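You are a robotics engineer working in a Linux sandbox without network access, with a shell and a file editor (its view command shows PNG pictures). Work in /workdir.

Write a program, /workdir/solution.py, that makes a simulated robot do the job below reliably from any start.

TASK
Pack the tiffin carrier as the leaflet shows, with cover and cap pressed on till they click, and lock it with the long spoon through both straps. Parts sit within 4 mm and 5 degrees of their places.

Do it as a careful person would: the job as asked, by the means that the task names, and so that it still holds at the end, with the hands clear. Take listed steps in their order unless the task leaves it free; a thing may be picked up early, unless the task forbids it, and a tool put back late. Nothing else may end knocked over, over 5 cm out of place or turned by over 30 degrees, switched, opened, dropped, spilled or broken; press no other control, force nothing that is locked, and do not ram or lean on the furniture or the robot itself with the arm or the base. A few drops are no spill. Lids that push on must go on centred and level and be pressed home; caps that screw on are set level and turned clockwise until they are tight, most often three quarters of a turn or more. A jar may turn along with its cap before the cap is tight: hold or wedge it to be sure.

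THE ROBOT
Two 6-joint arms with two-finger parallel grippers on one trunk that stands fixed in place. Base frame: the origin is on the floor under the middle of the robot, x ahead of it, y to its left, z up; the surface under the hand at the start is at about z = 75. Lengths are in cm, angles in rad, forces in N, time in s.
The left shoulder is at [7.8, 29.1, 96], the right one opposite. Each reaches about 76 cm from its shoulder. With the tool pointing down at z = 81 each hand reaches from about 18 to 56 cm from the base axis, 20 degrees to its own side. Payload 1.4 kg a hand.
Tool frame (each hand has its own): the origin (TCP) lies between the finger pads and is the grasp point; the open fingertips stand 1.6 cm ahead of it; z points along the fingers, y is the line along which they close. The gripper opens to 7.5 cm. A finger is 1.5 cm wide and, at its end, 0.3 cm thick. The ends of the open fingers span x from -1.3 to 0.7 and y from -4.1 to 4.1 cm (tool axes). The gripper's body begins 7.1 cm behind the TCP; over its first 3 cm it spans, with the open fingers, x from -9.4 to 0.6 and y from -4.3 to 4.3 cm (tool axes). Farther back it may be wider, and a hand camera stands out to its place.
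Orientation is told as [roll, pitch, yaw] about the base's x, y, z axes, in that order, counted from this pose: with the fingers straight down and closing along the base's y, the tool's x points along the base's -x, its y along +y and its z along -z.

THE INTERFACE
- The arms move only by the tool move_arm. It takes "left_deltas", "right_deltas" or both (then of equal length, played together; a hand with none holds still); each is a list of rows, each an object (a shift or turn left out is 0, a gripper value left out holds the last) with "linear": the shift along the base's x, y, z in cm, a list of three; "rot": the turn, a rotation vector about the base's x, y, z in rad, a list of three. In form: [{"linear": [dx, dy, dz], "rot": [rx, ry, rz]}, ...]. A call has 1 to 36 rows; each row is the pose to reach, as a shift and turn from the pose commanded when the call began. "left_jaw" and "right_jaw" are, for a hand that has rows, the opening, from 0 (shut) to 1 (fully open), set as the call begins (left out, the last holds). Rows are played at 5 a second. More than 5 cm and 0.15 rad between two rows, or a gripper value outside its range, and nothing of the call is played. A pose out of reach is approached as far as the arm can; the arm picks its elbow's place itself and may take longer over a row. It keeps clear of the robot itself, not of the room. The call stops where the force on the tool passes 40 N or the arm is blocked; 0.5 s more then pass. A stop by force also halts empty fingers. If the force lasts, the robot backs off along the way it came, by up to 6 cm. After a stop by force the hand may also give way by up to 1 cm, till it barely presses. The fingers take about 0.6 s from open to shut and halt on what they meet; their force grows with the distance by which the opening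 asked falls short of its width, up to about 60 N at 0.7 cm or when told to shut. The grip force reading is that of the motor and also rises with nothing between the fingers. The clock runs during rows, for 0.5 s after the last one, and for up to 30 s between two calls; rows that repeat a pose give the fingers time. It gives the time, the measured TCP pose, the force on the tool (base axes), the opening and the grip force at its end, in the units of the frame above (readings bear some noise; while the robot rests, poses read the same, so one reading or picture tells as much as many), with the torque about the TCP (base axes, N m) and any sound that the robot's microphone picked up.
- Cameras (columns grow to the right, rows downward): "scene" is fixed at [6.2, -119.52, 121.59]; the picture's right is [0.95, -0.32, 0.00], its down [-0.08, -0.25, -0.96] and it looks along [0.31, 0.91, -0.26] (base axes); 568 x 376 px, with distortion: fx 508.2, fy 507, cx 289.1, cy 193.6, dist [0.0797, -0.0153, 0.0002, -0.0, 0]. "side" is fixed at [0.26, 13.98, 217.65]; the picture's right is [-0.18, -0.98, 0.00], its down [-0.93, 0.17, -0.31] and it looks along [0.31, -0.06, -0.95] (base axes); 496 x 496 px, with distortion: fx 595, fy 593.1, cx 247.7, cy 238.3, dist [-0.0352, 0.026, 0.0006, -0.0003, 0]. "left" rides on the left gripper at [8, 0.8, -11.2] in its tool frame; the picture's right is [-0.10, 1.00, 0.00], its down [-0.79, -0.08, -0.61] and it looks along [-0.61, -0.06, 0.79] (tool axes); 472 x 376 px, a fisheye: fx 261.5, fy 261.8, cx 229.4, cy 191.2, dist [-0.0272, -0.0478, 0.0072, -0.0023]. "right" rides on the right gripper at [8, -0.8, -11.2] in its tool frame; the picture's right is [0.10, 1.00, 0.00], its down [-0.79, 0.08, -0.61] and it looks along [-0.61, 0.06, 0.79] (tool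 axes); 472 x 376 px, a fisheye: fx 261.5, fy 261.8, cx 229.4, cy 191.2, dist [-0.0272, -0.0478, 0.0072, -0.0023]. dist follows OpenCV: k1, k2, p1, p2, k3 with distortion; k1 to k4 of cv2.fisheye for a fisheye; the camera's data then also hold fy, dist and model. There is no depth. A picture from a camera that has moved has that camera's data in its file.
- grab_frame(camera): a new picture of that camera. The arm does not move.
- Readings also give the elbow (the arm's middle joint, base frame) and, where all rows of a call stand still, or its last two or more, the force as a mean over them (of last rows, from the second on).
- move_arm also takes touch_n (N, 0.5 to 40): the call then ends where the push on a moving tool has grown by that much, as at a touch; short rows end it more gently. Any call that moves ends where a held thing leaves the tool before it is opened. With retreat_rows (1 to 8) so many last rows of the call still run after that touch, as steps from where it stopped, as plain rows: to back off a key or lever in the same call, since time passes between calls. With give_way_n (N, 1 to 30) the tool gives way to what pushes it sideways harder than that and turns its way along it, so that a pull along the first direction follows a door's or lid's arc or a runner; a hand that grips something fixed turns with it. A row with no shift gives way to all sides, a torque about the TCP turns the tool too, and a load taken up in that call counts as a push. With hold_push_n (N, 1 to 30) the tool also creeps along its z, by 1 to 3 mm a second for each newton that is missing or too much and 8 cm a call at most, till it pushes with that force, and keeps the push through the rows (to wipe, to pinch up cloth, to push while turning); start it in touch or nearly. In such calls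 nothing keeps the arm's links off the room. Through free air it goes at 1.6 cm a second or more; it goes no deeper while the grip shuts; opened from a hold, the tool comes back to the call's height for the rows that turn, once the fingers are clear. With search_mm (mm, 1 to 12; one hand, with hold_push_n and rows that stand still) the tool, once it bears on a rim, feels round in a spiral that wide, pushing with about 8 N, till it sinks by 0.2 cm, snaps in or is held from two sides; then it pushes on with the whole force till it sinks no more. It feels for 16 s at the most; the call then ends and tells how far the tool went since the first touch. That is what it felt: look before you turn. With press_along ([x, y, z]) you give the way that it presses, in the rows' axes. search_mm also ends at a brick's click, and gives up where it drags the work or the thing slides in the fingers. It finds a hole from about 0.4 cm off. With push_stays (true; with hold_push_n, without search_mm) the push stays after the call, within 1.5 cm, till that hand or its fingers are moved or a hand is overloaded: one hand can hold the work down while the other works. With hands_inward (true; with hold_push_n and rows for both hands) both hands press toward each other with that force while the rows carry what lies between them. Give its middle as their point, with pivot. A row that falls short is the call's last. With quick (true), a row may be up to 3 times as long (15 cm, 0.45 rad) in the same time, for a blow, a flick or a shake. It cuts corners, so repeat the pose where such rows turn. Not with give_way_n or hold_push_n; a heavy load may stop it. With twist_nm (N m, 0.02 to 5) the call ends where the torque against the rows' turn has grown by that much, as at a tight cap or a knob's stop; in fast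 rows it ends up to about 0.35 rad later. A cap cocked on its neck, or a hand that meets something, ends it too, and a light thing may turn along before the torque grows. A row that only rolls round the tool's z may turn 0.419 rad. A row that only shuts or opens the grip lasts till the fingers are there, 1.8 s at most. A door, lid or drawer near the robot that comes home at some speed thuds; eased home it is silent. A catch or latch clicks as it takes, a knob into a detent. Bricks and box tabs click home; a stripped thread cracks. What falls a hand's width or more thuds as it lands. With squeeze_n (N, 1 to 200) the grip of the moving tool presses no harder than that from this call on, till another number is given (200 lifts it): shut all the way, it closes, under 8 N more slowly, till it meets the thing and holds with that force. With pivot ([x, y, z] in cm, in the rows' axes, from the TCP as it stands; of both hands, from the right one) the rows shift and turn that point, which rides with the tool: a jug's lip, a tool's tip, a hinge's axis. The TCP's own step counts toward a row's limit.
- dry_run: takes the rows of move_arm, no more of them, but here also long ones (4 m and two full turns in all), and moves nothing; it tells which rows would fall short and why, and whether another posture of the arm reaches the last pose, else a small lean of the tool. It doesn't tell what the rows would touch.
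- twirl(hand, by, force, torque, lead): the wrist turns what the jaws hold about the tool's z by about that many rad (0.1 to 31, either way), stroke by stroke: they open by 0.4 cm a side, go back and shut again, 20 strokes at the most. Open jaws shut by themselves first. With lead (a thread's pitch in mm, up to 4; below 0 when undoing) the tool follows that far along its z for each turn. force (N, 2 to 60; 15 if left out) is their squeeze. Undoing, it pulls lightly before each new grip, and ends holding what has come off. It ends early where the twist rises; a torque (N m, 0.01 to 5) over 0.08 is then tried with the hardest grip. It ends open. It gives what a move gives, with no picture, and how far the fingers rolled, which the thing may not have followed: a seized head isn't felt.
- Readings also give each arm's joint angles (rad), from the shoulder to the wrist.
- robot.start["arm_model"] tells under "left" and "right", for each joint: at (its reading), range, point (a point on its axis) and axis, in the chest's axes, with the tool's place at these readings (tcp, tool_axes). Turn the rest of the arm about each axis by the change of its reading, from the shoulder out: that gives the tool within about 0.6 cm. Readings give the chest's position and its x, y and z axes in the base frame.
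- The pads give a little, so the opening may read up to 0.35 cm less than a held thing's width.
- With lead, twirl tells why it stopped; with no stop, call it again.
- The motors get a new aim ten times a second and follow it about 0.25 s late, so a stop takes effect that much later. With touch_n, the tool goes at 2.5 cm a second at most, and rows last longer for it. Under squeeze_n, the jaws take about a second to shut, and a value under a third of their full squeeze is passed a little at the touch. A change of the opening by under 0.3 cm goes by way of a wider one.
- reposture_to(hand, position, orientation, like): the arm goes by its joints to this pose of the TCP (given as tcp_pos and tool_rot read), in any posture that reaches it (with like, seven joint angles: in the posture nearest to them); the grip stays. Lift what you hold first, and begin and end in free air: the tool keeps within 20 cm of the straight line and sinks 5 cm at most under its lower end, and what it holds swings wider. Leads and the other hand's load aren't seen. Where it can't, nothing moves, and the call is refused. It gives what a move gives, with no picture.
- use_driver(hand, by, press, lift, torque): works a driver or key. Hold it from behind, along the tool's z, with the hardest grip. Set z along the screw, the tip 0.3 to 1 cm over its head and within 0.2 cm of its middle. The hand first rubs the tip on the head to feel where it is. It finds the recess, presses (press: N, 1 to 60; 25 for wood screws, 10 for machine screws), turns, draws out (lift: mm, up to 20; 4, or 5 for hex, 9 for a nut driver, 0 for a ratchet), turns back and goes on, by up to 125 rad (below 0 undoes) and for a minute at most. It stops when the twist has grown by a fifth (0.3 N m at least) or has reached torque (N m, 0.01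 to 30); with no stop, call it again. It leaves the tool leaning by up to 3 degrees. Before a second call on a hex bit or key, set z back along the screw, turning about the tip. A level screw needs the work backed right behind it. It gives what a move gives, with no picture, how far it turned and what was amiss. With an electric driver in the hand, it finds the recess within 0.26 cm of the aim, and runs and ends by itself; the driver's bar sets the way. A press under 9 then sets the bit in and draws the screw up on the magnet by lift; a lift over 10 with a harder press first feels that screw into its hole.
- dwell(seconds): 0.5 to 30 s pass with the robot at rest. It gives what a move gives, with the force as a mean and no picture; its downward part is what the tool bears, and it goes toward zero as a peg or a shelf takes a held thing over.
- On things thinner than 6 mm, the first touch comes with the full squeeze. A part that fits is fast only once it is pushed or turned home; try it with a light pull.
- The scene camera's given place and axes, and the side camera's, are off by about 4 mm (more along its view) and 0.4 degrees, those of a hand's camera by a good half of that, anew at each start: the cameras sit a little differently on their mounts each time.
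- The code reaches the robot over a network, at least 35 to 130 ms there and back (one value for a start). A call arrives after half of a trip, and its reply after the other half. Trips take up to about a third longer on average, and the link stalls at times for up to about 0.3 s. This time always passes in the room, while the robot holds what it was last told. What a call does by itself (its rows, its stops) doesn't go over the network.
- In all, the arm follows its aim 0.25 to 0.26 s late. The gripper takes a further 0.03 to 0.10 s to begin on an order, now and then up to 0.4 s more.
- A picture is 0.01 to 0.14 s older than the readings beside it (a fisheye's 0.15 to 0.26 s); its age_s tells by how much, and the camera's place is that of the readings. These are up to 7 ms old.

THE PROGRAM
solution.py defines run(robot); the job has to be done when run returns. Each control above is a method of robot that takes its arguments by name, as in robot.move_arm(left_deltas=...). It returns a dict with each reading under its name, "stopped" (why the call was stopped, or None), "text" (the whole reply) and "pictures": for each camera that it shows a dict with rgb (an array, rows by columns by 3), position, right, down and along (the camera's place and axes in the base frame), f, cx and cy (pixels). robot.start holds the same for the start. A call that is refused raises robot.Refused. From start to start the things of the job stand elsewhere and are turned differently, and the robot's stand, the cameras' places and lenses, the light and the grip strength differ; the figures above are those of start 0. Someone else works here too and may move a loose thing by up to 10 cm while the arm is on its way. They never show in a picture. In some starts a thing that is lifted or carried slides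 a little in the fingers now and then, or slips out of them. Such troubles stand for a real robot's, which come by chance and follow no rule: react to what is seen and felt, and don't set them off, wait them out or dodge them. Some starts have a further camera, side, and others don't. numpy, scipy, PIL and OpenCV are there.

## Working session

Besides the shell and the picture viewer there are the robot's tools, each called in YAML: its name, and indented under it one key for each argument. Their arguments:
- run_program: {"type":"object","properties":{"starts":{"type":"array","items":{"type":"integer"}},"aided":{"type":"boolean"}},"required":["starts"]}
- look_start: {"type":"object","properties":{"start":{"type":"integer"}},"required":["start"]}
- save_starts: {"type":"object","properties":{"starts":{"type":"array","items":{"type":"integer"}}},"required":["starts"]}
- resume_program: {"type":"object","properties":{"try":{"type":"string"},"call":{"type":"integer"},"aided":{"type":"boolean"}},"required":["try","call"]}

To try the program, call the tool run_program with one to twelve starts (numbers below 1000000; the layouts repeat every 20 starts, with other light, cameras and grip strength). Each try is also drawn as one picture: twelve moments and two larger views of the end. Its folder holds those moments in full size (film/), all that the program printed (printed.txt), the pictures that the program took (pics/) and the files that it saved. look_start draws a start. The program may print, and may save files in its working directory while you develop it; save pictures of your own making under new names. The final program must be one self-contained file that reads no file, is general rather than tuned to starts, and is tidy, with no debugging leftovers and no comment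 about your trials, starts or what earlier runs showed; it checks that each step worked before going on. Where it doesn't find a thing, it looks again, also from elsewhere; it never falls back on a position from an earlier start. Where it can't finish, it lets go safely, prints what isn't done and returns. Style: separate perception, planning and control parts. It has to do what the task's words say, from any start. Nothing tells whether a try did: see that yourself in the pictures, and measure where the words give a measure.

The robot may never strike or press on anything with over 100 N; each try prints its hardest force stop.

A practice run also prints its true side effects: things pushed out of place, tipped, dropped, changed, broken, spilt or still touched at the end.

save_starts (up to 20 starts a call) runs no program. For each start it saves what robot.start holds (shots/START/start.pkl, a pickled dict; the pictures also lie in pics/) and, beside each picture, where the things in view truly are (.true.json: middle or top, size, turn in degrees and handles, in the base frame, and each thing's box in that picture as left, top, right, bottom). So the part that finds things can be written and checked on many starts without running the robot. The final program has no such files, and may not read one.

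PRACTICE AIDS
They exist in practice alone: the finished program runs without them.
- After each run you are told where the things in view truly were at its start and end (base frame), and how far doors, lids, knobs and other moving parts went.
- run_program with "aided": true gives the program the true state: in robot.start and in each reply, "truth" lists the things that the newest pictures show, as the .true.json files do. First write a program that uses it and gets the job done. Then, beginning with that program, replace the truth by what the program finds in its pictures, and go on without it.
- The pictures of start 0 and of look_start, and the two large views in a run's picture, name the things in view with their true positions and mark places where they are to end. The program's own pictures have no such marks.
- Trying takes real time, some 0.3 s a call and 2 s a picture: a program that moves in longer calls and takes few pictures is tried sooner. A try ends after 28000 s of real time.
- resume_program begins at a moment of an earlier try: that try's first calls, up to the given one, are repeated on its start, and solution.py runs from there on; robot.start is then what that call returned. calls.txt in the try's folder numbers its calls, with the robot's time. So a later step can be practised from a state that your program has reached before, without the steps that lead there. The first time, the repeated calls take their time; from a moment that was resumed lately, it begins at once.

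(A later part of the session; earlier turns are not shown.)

```bash
cd /workdir; wc -l src/*.py; ls runs | tail -5; cat src/a_geometry.py src/f_world.py
```

```text
   120 src/a_geometry.py
   182 src/b_shapes.py
   214 src/c_models.py
   203 src/d_fit.py
    93 src/e_kinematics.py
   267 src/f_world.py
   291 src/g_find.py
   133 src/h_grips.py
   445 src/i_plan.py
   140 src/k_arm.py
   166 src/l_rig.py
   131 src/m_watch.py
   137 src/n_fitting.py
   138 src/o_handling.py
   115 src/p_job.py
  2775 total
030_start49
030_start51
030_start53
030_start54
031_start40
import copy
import functools
import itertools
import re

import numpy as np
import cv2
from scipy.sparse import csr_matrix
from scipy.sparse.csgraph import dijkstra
from scipy.spatial import ConvexHull, KDTree
from scipy.spatial.transform import Rotation

# ======================================================================================
# Geometry: poses are 4x4 matrices, twists are (shift, turn) in the pose's own axes.
# ======================================================================================

X, Y, Z = np.eye(3)
TOOL_DOWN = np.diag([-1.0, 1.0, -1.0])


def unit(v):
    return v / (np.linalg.norm(v, axis=-1, keepdims=True) + 1e-12)


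def skew(v):
    return np.array([[0, -v[2], v[1]], [v[2], 0, -v[0]], [-v[1], v[0], 0]])


def turn(w):
    angle = float(np.sqrt(np.dot(w, w)))
    if angle < 1e-12:
        return np.eye(3)
    k = skew(np.asarray(w) / angle)
    return np.eye(3) + np.sin(angle) * k + (1 - np.cos(angle)) * k @ k


def turn_of(R):
    v = 0.5 * np.array([R[2, 1] - R[1, 2], R[0, 2] - R[2, 0], R[1, 0] - R[0, 1]])
    sin, cos = float(np.sqrt(v @ v)), 0.5 * (np.trace(R) - 1)
    if cos < -0.9:
        return Rotation.from_matrix(R).as_rotvec()
    return v if sin < 1e-9 else v * (np.arctan2(sin, cos) / sin)


def pose(position=(0, 0, 0), R=None):
    T = np.eye(4)
    T[:3, 3] = position
    if R is not None:
        T[:3, :3] = R
    return T


def poses_of(positions, turns):
    poses = np.zeros(turns.shape[:-2] + (4, 4))
    poses[..., :3, :3], poses[..., :3, 3], poses[..., 3, 3] = turns, positions, 1
    return poses


def upright(position, yaw):
    return pose(position, turn(Z * yaw))


def inverse(T):
    return pose(-T[:3, :3].T @ T[:3, 3], T[:3, :3].T)


def apply(T, points):
    return np.asarray(points, float) @ T[:3, :3].T + T[:3, 3]


def twisted(T, twist):
    return T @ pose(twist[:3], turn(twist[3:]))


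def twist_between(A, B):
    D = inverse(A) @ B
    return np.concatenate([D[:3, 3], turn_of(D[:3, :3])])


def adjoint(T):
    R = T[:3, :3]
    A = np.zeros((6, 6))
    A[:3, :3] = A[3:, 3:] = R
    A[:3, 3:] = skew(T[:3, 3]) @ R
    return A


def shifted(T, shift):
    return pose(T[:3, 3] + shift, T[:3, :3])


def blend(A, B, s):
    w = turn_of(B[:3, :3] @ A[:3, :3].T)
    return pose(A[:3, 3] + s * (B[:3, 3] - A[:3, 3]), turn(s * w) @ A[:3, :3])


def yaw_of(T):
    return float(np.arctan2(T[1, 0], T[0, 0]))


def tilt_of(T):
    return float(np.arccos(np.clip(T[2, 2], -1, 1)))


def wrap(angle, period=2 * np.pi):
    return (angle + period / 2) % period - period / 2


def tool_axes(yaw, lean=0.0, roll=0.0):
    """Fingers down, then leaning toward the heading 'yaw' about the closing line."""
    return turn(Z * yaw) @ turn(-Y * lean) @ turn(X * roll) @ TOOL_DOWN


def ring(radius, z, count):
    a = (np.arange(count) + 0.5) * (2 * np.pi / count)
    return np.stack([radius * np.cos(a), radius * np.sin(a), np.full(count, float(z))], -1)


def corners(xs, ys, zs):
    return np.stack(np.meshgrid(xs, ys, zs, indexing='ij'), -1).reshape(-1, 3).astype(float)


# ======================================================================================
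# Perception 3: one Kalman filter for the arms' hidden errors and the poses of all things.
# ======================================================================================

HANDS = ('left', 'right')


def spread_of(shift, rise, tilt, yaw):
    return np.diag(np.square([shift, shift, rise, tilt, tilt, yaw]))


class Posture:
    """What an arm reads at one moment, and the side from which each joint came."""

    def __init__(self, joints, side, opening, load=0.0):
        self.joints, self.side, self.opening, self.load = np.array(joints), np.array(side), opening, load


class View:
    """A hand camera's picture with the postures of both arms."""

    def __init__(self, picture, postures):
        self.picture, self.hand, self.postures = picture, picture.camera, postures


class World:
    """Poses are kept in the axes of a parent: the room (None), a hand or another thing."""
    OFFSET, SAG, PLAY, DRIFT, MOUNT, BASE = (slice(6 * i, 6 * i + 6) for i in range(6))
    ERRORS = np.array([[0, 0, 0, 0, 0, 0], [0, 0.8, 1.0, 1.8, 4, 0], [-2.6, -1.0, -0.6, -0.4, -1.4, -0.4],
                       [0, 0, 0, 0, 0, 0], [0, 0, 0, -3, 0, 0], [0, 0, 0, 0, -15, 0]]).ravel() * 1e-3
    DOUBTS = np.array([[10, 10, 10, 35, 30, 42], [0, 0.7, 0.8, 2.5, 2.5, 2.5], [0.5, 0.5, 0.5, 0.6, 0.6, 0.6],
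                       [0.8, 0.8, 1, 1.3, 1.3, 1.3], [170, 170, 200, 4, 4, 4], [1100, 800, 500, 5, 7, 0]]).ravel() * 1e-3
    FLOOR = spread_of(0.025, 0.04, 0.005, 0.004)

    def __init__(self, kinematics, mounts, postures):
        self.kinematics, self.mounts, self.postures = kinematics, mounts, dict(postures)
        self.errors = {hand: self.ERRORS.copy() for hand in HANDS}
        self.index = {hand: slice(36 * i, 36 * i + 36) for i, hand in enumerate(HANDS)}
        self.index.update({name: slice(72 + 6 * i, 78 + 6 * i) for i, name in enumerate(SHAPES)})
        self.spread = np.diag(np.concatenate([self.DOUBTS, self.DOUBTS, np.zeros(6 * len(SHAPES))]) ** 2)
        self.local, self.parent = {}, {}
        for hand in HANDS:
            ahead = pose(kinematics[hand].base + (32, 0, -11), TOOL_DOWN)
            self.postures[hand] = Posture(kinematics[hand].solve(ahead), np.zeros(6), 0)
            self.tell(None, hand, ahead, (0.4, 0.4, 0.4, 1, 1, 1))
        self.postures = dict(postures)

    def copy(self):
        other = copy.copy(self)
        other.postures = dict(self.postures)
        other.errors = {hand: errors.copy() for hand, errors in self.errors.items()}
        other.spread, other.local, other.parent = self.spread.copy(), dict(self.local), dict(self.parent)
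        return other

    def adopt(self, other):
        self.__dict__.update(other.__dict__)

    def assume(self, postures):
        """The arms are now in these postures; the unexplained part of their errors fades with the way gone."""
        for hand, posture in postures.items():
            way = np.linalg.norm(posture.joints - self.postures[hand].joints)
            kept = np.exp(-way / 0.4 - (0.08 if way > 1e-4 else 0))
            drift = np.arange(len(self.spread))[self.index[hand]][self.DRIFT]
            self.errors[hand][self.DRIFT] *= kept
            self.spread[drift] *= kept
            self.spread[:, drift] *= kept
            self.spread[drift, drift] += (1 - kept ** 2) * self.DOUBTS[self.DRIFT] ** 2
            self.postures[hand] = posture

    def _causes(self, hand, posture):
        torques = self.kinematics[hand].weight_torques(posture.joints, posture.load)
        return np.hstack([np.eye(6), np.diag(torques), np.diag(posture.side), np.eye(6)])

    def joint_error(self, hand, posture=None):
        return self._causes(hand, posture or self.postures[hand]) @ self.errors[hand][:24]

    def true_joints(self, hand):
        return self.postures[hand].joints + self.joint_error(hand)

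    def mount(self, hand):
        return twisted(self.mounts[hand], self.errors[hand][self.MOUNT])

    def stand(self, hand):
        """Carries poses from the axes of the arm's own model into the room."""
        foot = pose(self.kinematics[hand].base)
        return twisted(foot, self.errors[hand][self.BASE]) @ inverse(foot)

    def pose(self, name):
        """The pose in the room of a thing or a hand."""
        if name is None:
            return np.eye(4)
        if name in HANDS:
            return self.stand(name) @ self.kinematics[name].tool(self.true_joints(name))
        return self.pose(self.parent[name]) @ self.local[name]

    def camera(self, hand):
        return self.pose(hand) @ self.mount(hand)

    def _slope(self, name):
        """How the twist of a pose follows from the filter's unknowns."""
        if name in self.local:
            slope = adjoint(inverse(self.local[name])) @ self._slope(self.parent[name])
            slope[:, self.index[name]] += np.eye(6)
            return slope
        slope = np.zeros((6, len(self.spread)))
        if name is not None:
            arm, joints, own = self.kinematics[name], self.true_joints(name), slope[:, self.index[name]]
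            own[:, :24] = arm.jacobian(joints) @ self._causes(name, self.postures[name])
            own[:, self.BASE] = adjoint(inverse(arm.tool(joints)) @ pose(arm.base))
        return slope

    def _between(self, base, name):
        relative = inverse(self.pose(base)) @ self.pose(name)
        return relative, self._slope(name) - adjoint(inverse(relative)) @ self._slope(base)

    def between(self, base, name):
        """A thing's pose in the axes of another, with its covariance."""
        relative, slope = self._between(base, name)
        return relative, slope @ self.spread @ slope.T

    def _from_camera(self, hand, name):
        relative, slope = self._between(hand, name)
        relative = inverse(self.mount(hand)) @ relative
        slope[:, self.index[hand]][:, self.MOUNT] -= adjoint(inverse(relative))
        return relative, slope

    def put(self, name, local, spread, parent=None):
        """Starts a thing afresh."""
        index = self.index[name]
        self.spread[index] = self.spread[:, index] = 0
        self.spread[index, index] = spread
        self.local[name], self.parent[name] = local, parent

    def revise(self, name, change):
        """Changes a thing's estimate by a pose in its own axes, for another that looks much the same."""
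        lever, index = adjoint(inverse(change)), self.index[name]
        self.local[name] = self.local[name] @ change
        self.spread[index] = lever @ self.spread[index]
        self.spread[:, index] = self.spread[:, index] @ lever.T

    def over_boards(self, points):
        """How far inside the nearest board's edge each point is."""
        inside = np.full(np.shape(points)[:-1], -np.inf)
        for board in BOARDS:
            if board in self.local:
                off = np.abs(apply(inverse(self.local[board]), points)[..., :2]) - BOARD_HALF
                inside = np.maximum(inside, -np.linalg.norm(np.maximum(off, 0), axis=-1) - np.minimum(off.max(-1), 0))
        return inside

    def board_corners(self):
        return np.array([apply(self.local[board], SHAPES[board].solids[0].points) for board in BOARDS])

    def beyond_boards(self, points):
        """How far each point is beyond the far edges of the boards."""
        ends = self.board_corners()
        order = np.argsort(ends[:, :, 1].mean(1))
        return points[..., 0] - np.interp(points[..., 1], ends[order, :, 1].mean(1), ends[order, :, 0].max(1))

    def before_boards(self, points):
        """How far each point is short of the boards' near edge, where the table soon ends."""
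        return self.board_corners()[..., 0].min() - points[..., 0]

    def rest_pose(self, name, place):
        """How a thing would rest here; None where it may lean on a board's edge."""
        inside = self.over_boards(apply(place, X[None] * ([[-8], [7]] if name == 'spoon' else 0)))
        level = upright((*place[:2, 3], TABLE + BOARD * (inside.min() > 1.0)), yaw_of(place))
        if name in BOARDS or (name == 'frame' and inside.min() <= 1.0):
            return upright((*place[:2, 3], TABLE), yaw_of(place))
        if name == 'spoon' and place[2, 3] > TABLE + SPOON_REST - 0.45:
            return upright((*place[:2, 3], TABLE + SPOON_REST), yaw_of(place))
        if inside.min() <= 1.0 and inside.max() >= -RADII[name] - 0.7:
            return None
        return level @ SPOON_LYING if name == 'spoon' else level

    def settle(self, name):
        """Takes in that a thing rests on the table or a board, unless it plainly does not."""
        place, spread = self.between(None, name)
        rest = self.rest_pose(name, place)
        if rest is not None and abs(rest[2, 3] - place[2, 3]) < 0.1 + 3 * np.sqrt(spread[2, 2]) and tilt_of(place) < 0.15:
            self.tell(None, name, rest, (9, 9, 0.03, 0.003, 0.003, 9))

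    def lower(self, name, doubt):
        """A thing has dropped onto what is below it, within this many cm of straight down."""
        place = upright((*self.pose(name)[:2, 3], TABLE), yaw_of(self.pose(name)))
        rest = self.rest_pose(name, place)
        self.put(name, place if rest is None else rest, spread_of(doubt, doubt / 3, doubt / 10, doubt / 5))

    def topmost(self, name):
        """The highest of the parts that stand on a thing, or the thing itself."""
        return max([name] + [self.topmost(child) for child in self.children(name) if child != 'spoon'], key=lambda part: self.pose(part)[2, 3])

    def children(self, name):
        return [child for child, parent in self.parent.items() if parent == name]

    def held(self):
        return [name for name, parent in self.parent.items() if parent in HANDS]

    def attach(self, name, parent):
        """From now on the thing rides with this parent."""
        relative, slope = self._between(parent, name)
        change = np.eye(len(self.spread))
        change[self.index[name]] = slope
        self.spread = change @ self.spread @ change.T
        self.local[name], self.parent[name] = relative, parent

    def shake(self, name, size):
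        """The thing may have slid or rocked by about this many cm, in the fingers or on what it stands on."""
        if self.parent[name] in HANDS:
            lever = adjoint(inverse(self.local[name]))
            spread = lever @ spread_of(size, size, size / 4, size / 4) @ lever.T
        else:
            spread = spread_of(size, size / 3, size / 12, size / 5)
        self.spread[self.index[name], self.index[name]] += spread

    def _correct(self, slope, pull, shrink):
        cross = self.spread @ slope.T
        step = cross @ pull
        self.spread -= cross @ shrink @ cross.T
        self.spread = (self.spread + self.spread.T) / 2
        for hand in HANDS:
            self.errors[hand] += step[self.index[hand]]
        for name in self.local:
            self.local[name] = twisted(self.local[name], step[self.index[name]])

    def tell(self, base, name, relative, doubts):
        """Takes in that a thing has this pose in the axes of another, each twist component within its doubt."""
        expected, slope = self._between(base, name)
        shrink = np.linalg.inv(slope @ self.spread @ slope.T + np.diag(np.square(doubts)))
        self._correct(slope, shrink @ twist_between(expected, relative), shrink)

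    def hider(self, hand, but=None):
        """Tells which points, in the camera's axes, lie behind a gripper or a thing."""
        camera = self.camera(hand)
        blockers = [(Shape([], hand_solids(self.postures[h].opening)[:7 if h == hand else None]), self.pose(h)) for h in HANDS]
        blockers += [(SHAPES[name], self.pose(name)) for name in self.local if name != but and name not in BOARDS]

        def hidden(points):
            behind = np.zeros(len(points), bool)
            for shape, place in blockers:
                seen_from = inverse(place) @ camera
                behind |= shape.hides(apply(seen_from, points), seen_from[:3, 3], margin=0.2)
            return behind
        return hidden

    def fit(self, view, name):
        """Fits a thing where the filter expects it; None if too little of it would be in sight."""
        expected, slope = self._from_camera(view.hand, name)
        margin = -250 if name in BOARDS else -70
        if expected[2, 3] < 0 or not view.picture.holds(view.picture.project(expected[:3, 3]), margin):
            return None
        spread = slope @ self.spread @ slope.T + self.FLOOR
        hidden = self.hider(view.hand, name)
        fit = fit_shape(view.picture, SHAPES[name], expected, spread, hidden)
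        if fit is None or fit.count < 20:
            return None
        off = twist_between(expected, fit.relative)
        fit.surprise = float(off @ np.linalg.solve(spread, off))
        fit.likeness = view.picture.likeness(SHAPES[name], fit.relative, hidden)
        return fit

    def accept(self, view, name, fit):
        expected, slope = self._from_camera(view.hand, name)
        spread = slope @ self.spread @ slope.T + self.FLOOR
        pull = np.linalg.solve(spread, twist_between(expected, fit.relative))
        self._correct(slope, pull, np.linalg.solve(np.eye(6) + fit.information @ spread, fit.information))
```

```bash
cd /workdir; cat src/g_find.py src/m_watch.py
```

```text
# ======================================================================================
# Perception 4: searching whole pictures for a thing, and testing each lead in all views.
# ======================================================================================

def edge_field(rgb, seen, blur):
    """A picture's edges as complex numbers of doubled direction."""
    log = np.log(rgb + 25)
    slope = cv2.Sobel(log, -1, 0, 1, scale=0.25) + 1j * cv2.Sobel(log, -1, 1, 0, scale=0.25)
    doubled = (slope * slope).mean(-1)
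    field = doubled / (np.abs(doubled) + 0.05 ** 2) * seen
    return (cv2.GaussianBlur(field.real, (0, 0), blur) + 1j * cv2.GaussianBlur(field.imag, (0, 0), blur)).astype(np.complex64)


class Layer:
    """A picture laid onto a level plane."""

    def __init__(self, picture, camera, z, step, nearer=0.0):
        self.picture, self.step = picture, step
        self.places = np.stack(np.meshgrid(np.arange(14, 74, step), camera[1, 3] + np.arange(-42, 42, step), [z], indexing='ij'), -1)[:, :, 0]
        self.rays = self.places - camera[:3, 3]
        pixels = picture.project((self.rays - nearer * unit(self.rays * (1, 1, 0))) @ camera[:3, :3])
        self.seen = picture.holds(pixels) & (np.linalg.norm(self.rays, axis=-1) < -3.2 * self.rays[..., 2])
        self.rgb = np.maximum(picture.sample(pixels, picture.smooth), 0)

    def edges(self, blur):
        return edge_field(self.rgb, self.seen, blur)

    def colour(self, patch):
        return (patch.likeness(self.picture.tones(self.rgb)) * self.seen).astype(np.float32)

    def uprights(self):
        """Edges that run toward the point under the camera, as those of upright things do."""
        across = -np.exp(-2j * np.arctan2(self.rays[..., 1], self.rays[..., 0]))
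        return cv2.dilate((self.edges(0.7) * across).real.astype(np.float32), np.ones((3, 3)))


def gathered(field, offsets, factors):
    """At each place, the mean of the field at some offsets (in cells) from it."""
    offsets = np.rint(offsets[:, :2]).astype(int)
    pad = np.abs(offsets).max()
    padded, (rows, columns) = np.pad(field, pad), field.shape
    total = sum(f * padded[i:i + rows, j:j + columns] for (i, j), f in zip(offsets + pad, factors))
    return total.real / len(offsets)


def leads_in(picture, camera, name, top, floor, allowed):
    """The two likeliest poses of a thing, known by its topmost part, at allowed places; in the camera's axes, each with a score."""
    shape, step = SHAPES[top], 0.6 if name in BOARDS else 0.3
    points, normals = shape.sketch
    level = floor + (seat_height(top) - seat_height(name) if top != name else 0)
    layer = Layer(picture, camera, level + points[0, 2], step)
    edges = layer.edges(1.3 if name in BOARDS else 0.7)
    patches = [patch for patch in shape.patches if patch.normals[0, 2] > 0.5]
    colours = [Layer(picture, camera, level + patch.points[0, 2], step).colour(patch) for patch in patches]

    def score_at(yaw):
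        R = turn(Z * yaw).T / step
        factors = np.exp(-2j * (np.arctan2(normals[:, 1], normals[:, 0]) + yaw)).astype(np.complex64)
        score = np.maximum(gathered(edges, points @ R, factors), 0)
        for patch, colour in zip(patches, colours):
            score *= gathered(colour, patch.points @ R, itertools.repeat(1))
        return score

    if name == 'frame':
        plate, yaws = cv2.dilate(score_at(0), np.ones((3, 3))), np.arange(0, np.pi, 0.1)
        straps = np.mean([Layer(picture, camera, TABLE + z, step).uprights() for z in np.arange(2, 14, 2.2)], 0)
        offsets = [turn(Z * yaw)[:, 0] * np.mean(STRAP_FACES) / step for yaw in yaws]
        scores = [plate * np.minimum(gathered(straps, o[None], [1]), gathered(straps, -o[None], [1])) for o in offsets]
    else:
        yaws = np.arange(0, np.pi if name in BOARDS else 2 * np.pi if name == 'spoon' else 0.01, 0.07)
        scores = [score_at(yaw) for yaw in yaws]
    best, headings, leads = np.max(scores, 0) * allowed(layer.places), np.argmax(scores, 0), []
    if name in TINS:
        best *= 0.4 + cv2.blur(Layer(picture, camera, floor + 1.2, step, TIN_RADIUS).colour(shape.patches[-1]), (3, 3))
    for _ in range(2):
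        cell = np.unravel_index(np.argmax(best), best.shape)
        place = layer.places[cell]
        leads.append((float(best[cell]), inverse(camera) @ upright((place[0], place[1], floor), yaws[headings[cell]])))
        best[np.linalg.norm(layer.places - place, axis=-1) < (15 if name in BOARDS else 3)] = 0
    return leads


def tumbled_leads(picture, camera, name, middles, attitudes):
    """The likeliest poses of a round part that has its middle at one of some places and one of some attitudes; as above."""
    shape, to_camera, leads = SHAPES[name], inverse(camera), []
    edges = edge_field(picture.rgb, 1, 1.2)
    colours = [patch.likeness(picture.tones(picture.smooth)) for patch in shape.patches]
    middles = apply(to_camera, middles)
    middles = middles[picture.holds(picture.project(middles), 12)]
    cells = np.unique(np.round(unit(middles) / 0.25), axis=0, return_inverse=True)[1].ravel()
    for group in (middles[cells == cell] for cell in np.unique(cells)):
        centre, pixels = group.mean(0), picture.project(group)
        sizes = np.linalg.norm(centre) / np.linalg.norm(group, axis=1)[:, None, None]

        def under(image, relative, points):
            at = pixels[:, None] + sizes * (picture.project(apply(relative, points)) - picture.project(centre))
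            return image[tuple(np.clip(np.rint(at[..., 1 - i]).astype(int), 0, image.shape[i] - 1) for i in (0, 1))]
        for attitude in attitudes:
            relative = pose(centre, to_camera[:3, :3] @ attitude) @ pose(-Z * HEIGHTS[name] / 2)
            eye = inverse(relative)[:3, 3]
            outline = shape.edges(eye)[::2]
            along = np.subtract(*(picture.project(apply(relative, outline.points + step * outline.along)) for step in (0.01, 0)))
            turned = -np.exp(-2j * np.arctan2(along[:, 0], along[:, 1])) * outline.weight
            score = np.maximum((under(edges, relative, outline.points) @ turned).real, 0) / (outline.weight.sum() + 8)
            facing = [patch.facing(eye) for patch in shape.patches]
            score *= np.min([under(colour, relative, patch.points[seen]).mean(1) for colour, patch, seen
                             in zip(colours, shape.patches, facing) if seen.any()], 0)
            leads.append((float(score.max()), shifted(relative, group[np.argmax(score)] - centre)))
    return [(score, relative @ side) for score, relative in sorted(leads, key=lambda lead: -lead[0])[:2] for side in (np.eye(4), overturn(name))]


def attitudes_at(*tilts):
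    """Turns that tip the upright axis by these angles, toward all sides."""
    return [turn(tilt * side) for tilt in tilts for side in ring(1, 0, max(1, round(16 * np.sin(tilt))))]


GOOD, LIKELY, SURE = 0.55, 0.15, 0.55


def agreement(fit):
    """From 0 to 1: how well a fit's edges agree with the picture and its pose with what was expected."""
    return 0.0 if fit is None else fit.share() * min(1.0, 25 / (fit.surprise + 1e-9))


def quality(fit):
    """The same, counting the colours too."""
    return 0.0 if fit is None else agreement(fit) * min(1.0, fit.likeness / 0.4)


def take_in(world, view, name, least):
    """Fits a thing where it is expected and accepts the fit if it agrees well enough."""
    fit = world.fit(view, name)
    if agreement(fit) > least:
        world.accept(view, name, fit)
    return fit


class Finder:
    MOST_LEADS = 10

    def __init__(self, world):
        self.world = world

    def find(self, name, views, near=None, least=LIKELY):
        """Takes over the result of a search if enough speaks for it; tells whether so."""
        evidence, found = self.search(name, views, near)
        if evidence > least:
            self.world.adopt(found)
        return evidence > least

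    def search(self, name, views, near=None, dropped=False):
        """Searches the views for a thing, if need be only around a place. Returns the evidence for the best find, and the world with it."""
        world, best, most, explained = self.world, None, 0.0, []
        top = world.topmost(name) if name in world.local else name
        leads = self._leads(views, leads_in, [(name, top, *ground) for ground in self._grounds(name, near)])
        if dropped and name in ROLLING:
            leads += self._leads(views, tumbled_leads, [(name, *lair) for lair in self._lairs(name, near)])
        for view, relative in leads:
            if sum(self._same(trial, name, view, relative) for trial in explained) >= 2:
                continue
            trial = world.copy()
            evidence = self._test(trial, name, top, view, relative, views)
            if evidence > 0.5:
                explained.append(trial)
            if evidence > most and (name in world.local or name != 'spoon' or trial.over_boards(spines(name, trial.pose(name)[None])).min() > 2):
                best, most = trial, evidence
        if best is not None:
            if dropped and name == 'cap' and self._right_way_round(best, views) < 0:
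                best.revise(name, overturn(name))
            best.settle(name)
            best.assume(self.world.postures)
        return most, best

    @staticmethod
    def _right_way_round(world, views):
        """How much speaks for the cap lying as it is thought to: only its hollow side shows an inner rim."""
        votes = 0.0
        for view in views:
            world.assume(view.postures)
            fit = world.fit(view, 'cap')
            facing = unit(inverse(fit.relative)[:3, 3])[2] if agreement(fit) > GOOD else 0.0
            if abs(facing) > 0.45:
                relative = fit.relative @ overturn('cap') if facing > 0 else fit.relative
                hollow = fit_shape(view.picture, SHAPES['cap'], relative, spread_of(0.1, 0.1, 0.03, 0.001), world.hider(view.hand, 'cap'))
                if hollow is not None:
                    votes += facing * (0.55 - hollow.share(EARS)) * np.sum(hollow.scan.edges.group == EARS)
        return votes

    def _leads(self, views, search, cases):
        world, leads = self.world.copy(), []
        for view, case in itertools.product(views, cases):
            world.assume(view.postures)
            leads += [(score, view, relative) for score, relative in search(view.picture, world.camera(view.hand), *case) if score > 0.02]
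        return [lead[1:] for lead in sorted(leads, key=lambda lead: -lead[0])[:self.MOST_LEADS]]

    def in_carrier(self, name, places):
        """Whether a part at each place would be in or on the carrier, which has to be ready for it."""
        world = self.world
        ready = name in SEATS and all(world.parent.get(part) == SEATS[part][0] for part in ORDER[:ORDER.index(name)])
        reach = 8 if name == 'spoon' else 4.5 if name in ROLLING else 3
        return ready & (np.linalg.norm(places[..., :2] - world.pose('frame')[:2, 3], axis=-1) < reach)

    def _grounds(self, name, near):
        """The heights at which a thing may stand, each with a test of the places where it may."""
        floors = [0 if name in BOARDS else SPOON_REST if name == 'spoon' else BOARD / 2] + [0.75] * (name == 'spoon' and near is not None)
        grounds = [(TABLE + floor, functools.partial(self._allowed, name, near)) for floor in floors]
        if near is not None and name != 'frame' and self.in_carrier(name, self.world.pose('frame')[:3, 3]):
            seat = self.world.pose('frame')[2, 3] + seat_height(name)
            highest = STRAP_TOP - TIN_EARS[0] - seat_height(name) if name in TINS else 0 if name == 'spoon' else 2
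            grounds += [(seat + rise, functools.partial(self.in_carrier, name)) for rise in np.arange(0, highest + 1, 2)]
        return grounds

    def _lairs(self, name, near):
        """Where the middle of a part may be that lies on its side, on its head, or anyhow in the top tin; each with those attitudes."""
        world, frame = self.world, self.world.pose('frame')[:3, 3]
        places = corners(np.arange(18, 74, 0.4), np.arange(-64, 64, 0.4), (TABLE,))
        places = places[np.linalg.norm(places - frame, axis=1) > PLATE_RADIUS]
        if near is not None:
            places = places[np.linalg.norm(places[:, :2] - near[:2], axis=1) < 22]
        places[:, 2] += BOARD * (world.over_boards(places) > 0)
        lairs = [(places + Z * RADII[name], attitudes_at(np.pi / 2)), (places + Z * HEIGHTS[name] / 2, attitudes_at(np.pi))]
        inside = frame + corners(*[np.arange(-4, 4.1, 0.35)] * 2, seat_height('bread') + np.arange(1.0, 5.1, 0.6))
        if self.in_carrier(name, frame):
            lairs.append((inside[self.in_carrier(name, inside)], attitudes_at(*np.arange(1, 9) * np.pi / 8)))
        return lairs

    def _allowed(self, name, near, places):
        world = self.world
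        allowed = np.ones(places.shape[:-1], bool)
        for other in world.local:
            rivals = (other in BOARDS) == (name in BOARDS) if near is None else name == 'frame' and other in EARED
            if rivals and other not in ('spoon', name) and world.parent[other] is None:
                allowed &= np.linalg.norm(places[..., :2] - world.pose(other)[:2, 3], axis=-1) > RADII.get(other, 15)
        if name in BOARDS:
            return allowed
        if near is not None:
            return (np.linalg.norm(places[..., :2] - near[:2], axis=-1) < 20) & (world.beyond_boards(places) < 7)
        return allowed & (world.over_boards(places) > 2 if name == 'spoon' and name not in world.local else world.beyond_boards(places) < 4.5)

    @staticmethod
    def _same(trial, name, view, relative):
        trial.assume(view.postures)
        apart = trial.camera(view.hand) @ relative - trial.pose(name)
        return np.linalg.norm(apart[:2, 3]) < 3.5 and np.linalg.norm(apart[:3, 2]) < 0.5

    def _test(self, trial, name, top, view, relative, views):
        """Takes a lead for true and sums up how much the views speak for or against it."""
        trial.assume(view.postures)
        place = trial.camera(view.hand) @ relative
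        trial.put(name, place, self._doubt(trial, name, place))
        trial.tell(view.hand, name, inverse(trial.pose(view.hand)) @ place, (0.9, 0.9, 1.5, 1, 1, 0.15))
        if name in EARED or name == 'frame':
            self._turn_to_ears(trial, name, view)
        evidence = 0.0
        for other in sorted(views, key=lambda v: np.linalg.norm(v.picture.given[:3, 3] - place[:3, 3]) * (v is not view)):
            trial.assume(other.postures)
            for part in dict.fromkeys((top, name)):
                fit = trial.fit(other, part)
                if quality(fit) > GOOD:
                    trial.accept(other, part, fit)
                elif other is view and part == top:
                    return 0.0
                if fit is not None:
                    merit = 2 * (quality(fit) - 0.72) if name == 'spoon' else quality(fit) - 0.48
                    evidence += merit * min(2 if name in ROLLING else 1, fit.scan.weight.sum() / 40)
        return evidence

    @staticmethod
    def _doubt(world, name, place):
        rest = world.rest_pose(name, place)
        if tilt_of(place) > 0.2:
            return spread_of(10, 10, 0.25, 0.001)
        if name in BOARDS:
            return spread_of(10, 0.02, 0.001, 1)
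        if name == 'spoon':
            return spread_of(10, 0.05, 0.005, 1) if abs(place[2, 3] - TABLE - SPOON_REST) < 0.1 else spread_of(10, 0.5, 0.08, 1)
        level = rest is not None and abs(rest[2, 3] - place[2, 3]) < 0.6
        return spread_of(10, 0.5 if place[2, 3] < TABLE + 1 else 0.9, 0.02 if level else 0.2, 0.001 if name in ROUND else 1)

    @staticmethod
    def _turn_to_ears(trial, name, view):
        fit = trial.fit(view, name)
        if fit is None:
            return
        hidden, spread = trial.hider(view.hand, name), spread_of(0.1, 0.1, 0.015, 0.12)
        fits = [fit_shape(view.picture, SHAPES[name], fit.relative @ upright((0, 0, 0), yaw), spread, hidden)
                for yaw in np.arange(12) * np.pi / 12]
        best = max(filter(None, fits), key=lambda f: f.share() + f.share(EARS), default=fit)
        trial.revise(name, upright((0, 0, 0), yaw_of(inverse(trial.pose(name)) @ trial.camera(view.hand) @ best.relative)))


# ======================================================================================
# Control 3: keeping track of the things.
# ======================================================================================

SURVEY = [(24, 46, 103, 0.2, 0.12), (36, 38, 102, 0.0, 0.5), (26, 20, 103, 0.1, 0.1), (35, 10, 102, -0.15, 0.5), (27, 6, 102, -0.6, 0.15)]
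HIDDEN = -1.0
SEARCH_ORDER = BOARDS + ('lid', 'cap', 'dal', 'rice', 'bread', 'cover', 'pot', 'frame', 'spoon')


def survey_pose(hand, x, y, z, yaw, lean):
    side = 1 if hand == 'left' else -1
    return pose((x, side * y, z), tool_axes(side * yaw, lean))


class Watch:
    def __init__(self, rig):
        self.rig, self.world, self.planner, self.finder = rig, rig.world, rig.planner, Finder(rig.world)
        self.lost, self.surveys = set(), 0

    def park(self, hand):
        target = survey_pose(hand, *SURVEY[0])
        if np.linalg.norm((self.world.pose(hand) - target)[:3, 3]) > 5:
            self.rig.travel(hand, target)

    def survey(self):
        """Views of the whole work place from high above it, each time from a little elsewhere."""
        views, shift = [], (0, 3, -3)[self.surveys % 3]
        self.surveys += 1
        self.rig.sweep('right', survey_pose('right', *SURVEY[0]))
        for hand, stops in (('left', SURVEY[::-1]), ('right', SURVEY)):
            for x, y, z, yaw, lean in stops:
                self.rig.sweep(hand, survey_pose(hand, x + shift, y, z, yaw, lean + 0.03 * shift))
                views.append(self.rig.look(hand))
        return views

    def discover(self):
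        views = []
        for _ in range(3):
            views += self.survey()
            for name in SEARCH_ORDER:
                if name not in self.world.local and not self.finder.find(name, views) and name in BOARDS:
                    break
            if len(self.world.local) == len(SEARCH_ORDER):
                self.planner.fixtures = apply(self.world.pose('spoon'), SPOON_RESTS)
                return
            self.rig.sweep('right', survey_pose('right', *SURVEY[0]))
        raise Trouble('not found: ' + ', '.join(name for name in SEARCH_ORDER if name not in self.world.local))

    def track(self, view, name):
        """Fits a thing, after the top tier if it is the frame, where it is expected or near there if that is plainly better.
        Returns the agreement of each part."""
        tiers = [part for part in EARED if self.world.parent[part] == name and part not in self.lost]
        parts, best = tiers[-1:] + [name], None
        for size in (0, 0.25, 0.8):
            trial = self.world.copy()
            trial.shake(name, size)
            fits = [take_in(trial, view, part, GOOD) for part in parts]
            count = sum(fit.count for fit in fits if fit)
            value = sum(agreement(fit) * fit.count for fit in fits if fit) / max(count, 1)
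            if best is None or (value > max(best[0], 0.68) and count > 0.7 * best[1]):
                best = value + 0.06 + 4 / max(count, 1), count, trial, fits
            if best[0] > (0.88 if tiers else 0.94) or self.world.parent[name] not in (None, *HANDS):
                break
        self.world.adopt(best[2])
        return {part: agreement(fit) if fit else HIDDEN for part, fit in zip(parts, best[3])}

    def observe(self, view, names):
        """Follows the named things closely and the others as far as they agree; returns the agreements of the named ones."""
        world, agreements = self.world, {}
        for name in names:
            if name not in agreements:
                agreements = {**self.track(view, name), **agreements}
        for name in [name for name in world.local if name not in agreements and name not in self.lost]:
            fit = take_in(world, view, name, 0.7)
            if fit and fit.share() < 0.4 and fit.count > 60 and world.parent[name] is None and name not in BOARDS + ('frame',):
                if not self.finder.find(name, [view], world.pose(name)[:3, 3], 0.3):
                    self.lost.add(name)
        return [agreements[name] for name in names]

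    def glance(self, hands, *names):
        """Looks with these hands; returns the best agreement of each named thing."""
        return dict(zip(names, np.max([self.observe(self.rig.look(hand), names) for hand in hands], 0)))

    def views_of(self, point, distance, count, taken=()):
        """Views of a point from different sides, one after the other, by the nearer free hand first."""
        free = [hand for hand in HANDS if not self.world.children(hand)]
        for hand in sorted(free, key=lambda h: np.linalg.norm(self.world.kinematics[h].base - point)):
            if other_hand(hand) in free:
                self.park(other_hand(hand))
            for tool in self.planner.viewpoints(hand, point, distance, count, taken):
                route = self.rig.plan(hand, tool)
                if route is not None:
                    self.rig.drive(hand, route)
                    yield self.rig.look(hand)

    def locate(self, name):
        """Looks for a thing that is not where it was: around there, then wherever it seems to be, and all over. Tells whether it was found."""
        world, views = self.world, []
        place = point = world.pose(name)[:3, 3]
        for attempt in range(4):
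            high = name == 'frame' or self.finder.in_carrier(name, point)
            for view in self.views_of(np.append(point[:2], TABLE + 6 * high), 34 if name == 'frame' else 26, 2, views):
                views.append(view)
                self.observe(view, [])
                if len(views) > 1:
                    evidence, found = self.finder.search(name, views, point, dropped=True)
                    if evidence > SURE:
                        world.adopt(found)
                        self.observe(view, [name])
                        return True
            if attempt == 1 and not world.held():
                for hand in HANDS:
                    self.park(hand)
                views += self.survey()
            evidence, found = max((self.finder.search(name, views, near, dropped=True) for near in (place, None)), key=lambda result: result[0])
            point = found.pose(name)[:3, 3] if evidence > LIKELY else place + 10 * turn(Z * 2.1 * attempt)[0]
        if evidence > LIKELY:
            world.adopt(found)
        return evidence > LIKELY

    def catch_up(self):
        """Finds the lost things again, the frame first; the loose ones can wait while a hand is full."""
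        for name in sorted(self.lost, key=lambda name: name != 'frame'):
            if name == 'frame' or not self.world.held():
                if not self.locate(name):
                    raise Trouble('the %s was not found' % name)
                self.lost.discard(name)
                if name != 'frame' and self.world.pose(name)[2, 3] > TABLE + 0.1 and self.finder.in_carrier(name, self.world.pose(name)[:3, 3]):
                    self.world.attach(name, SEATS[name][0])
```

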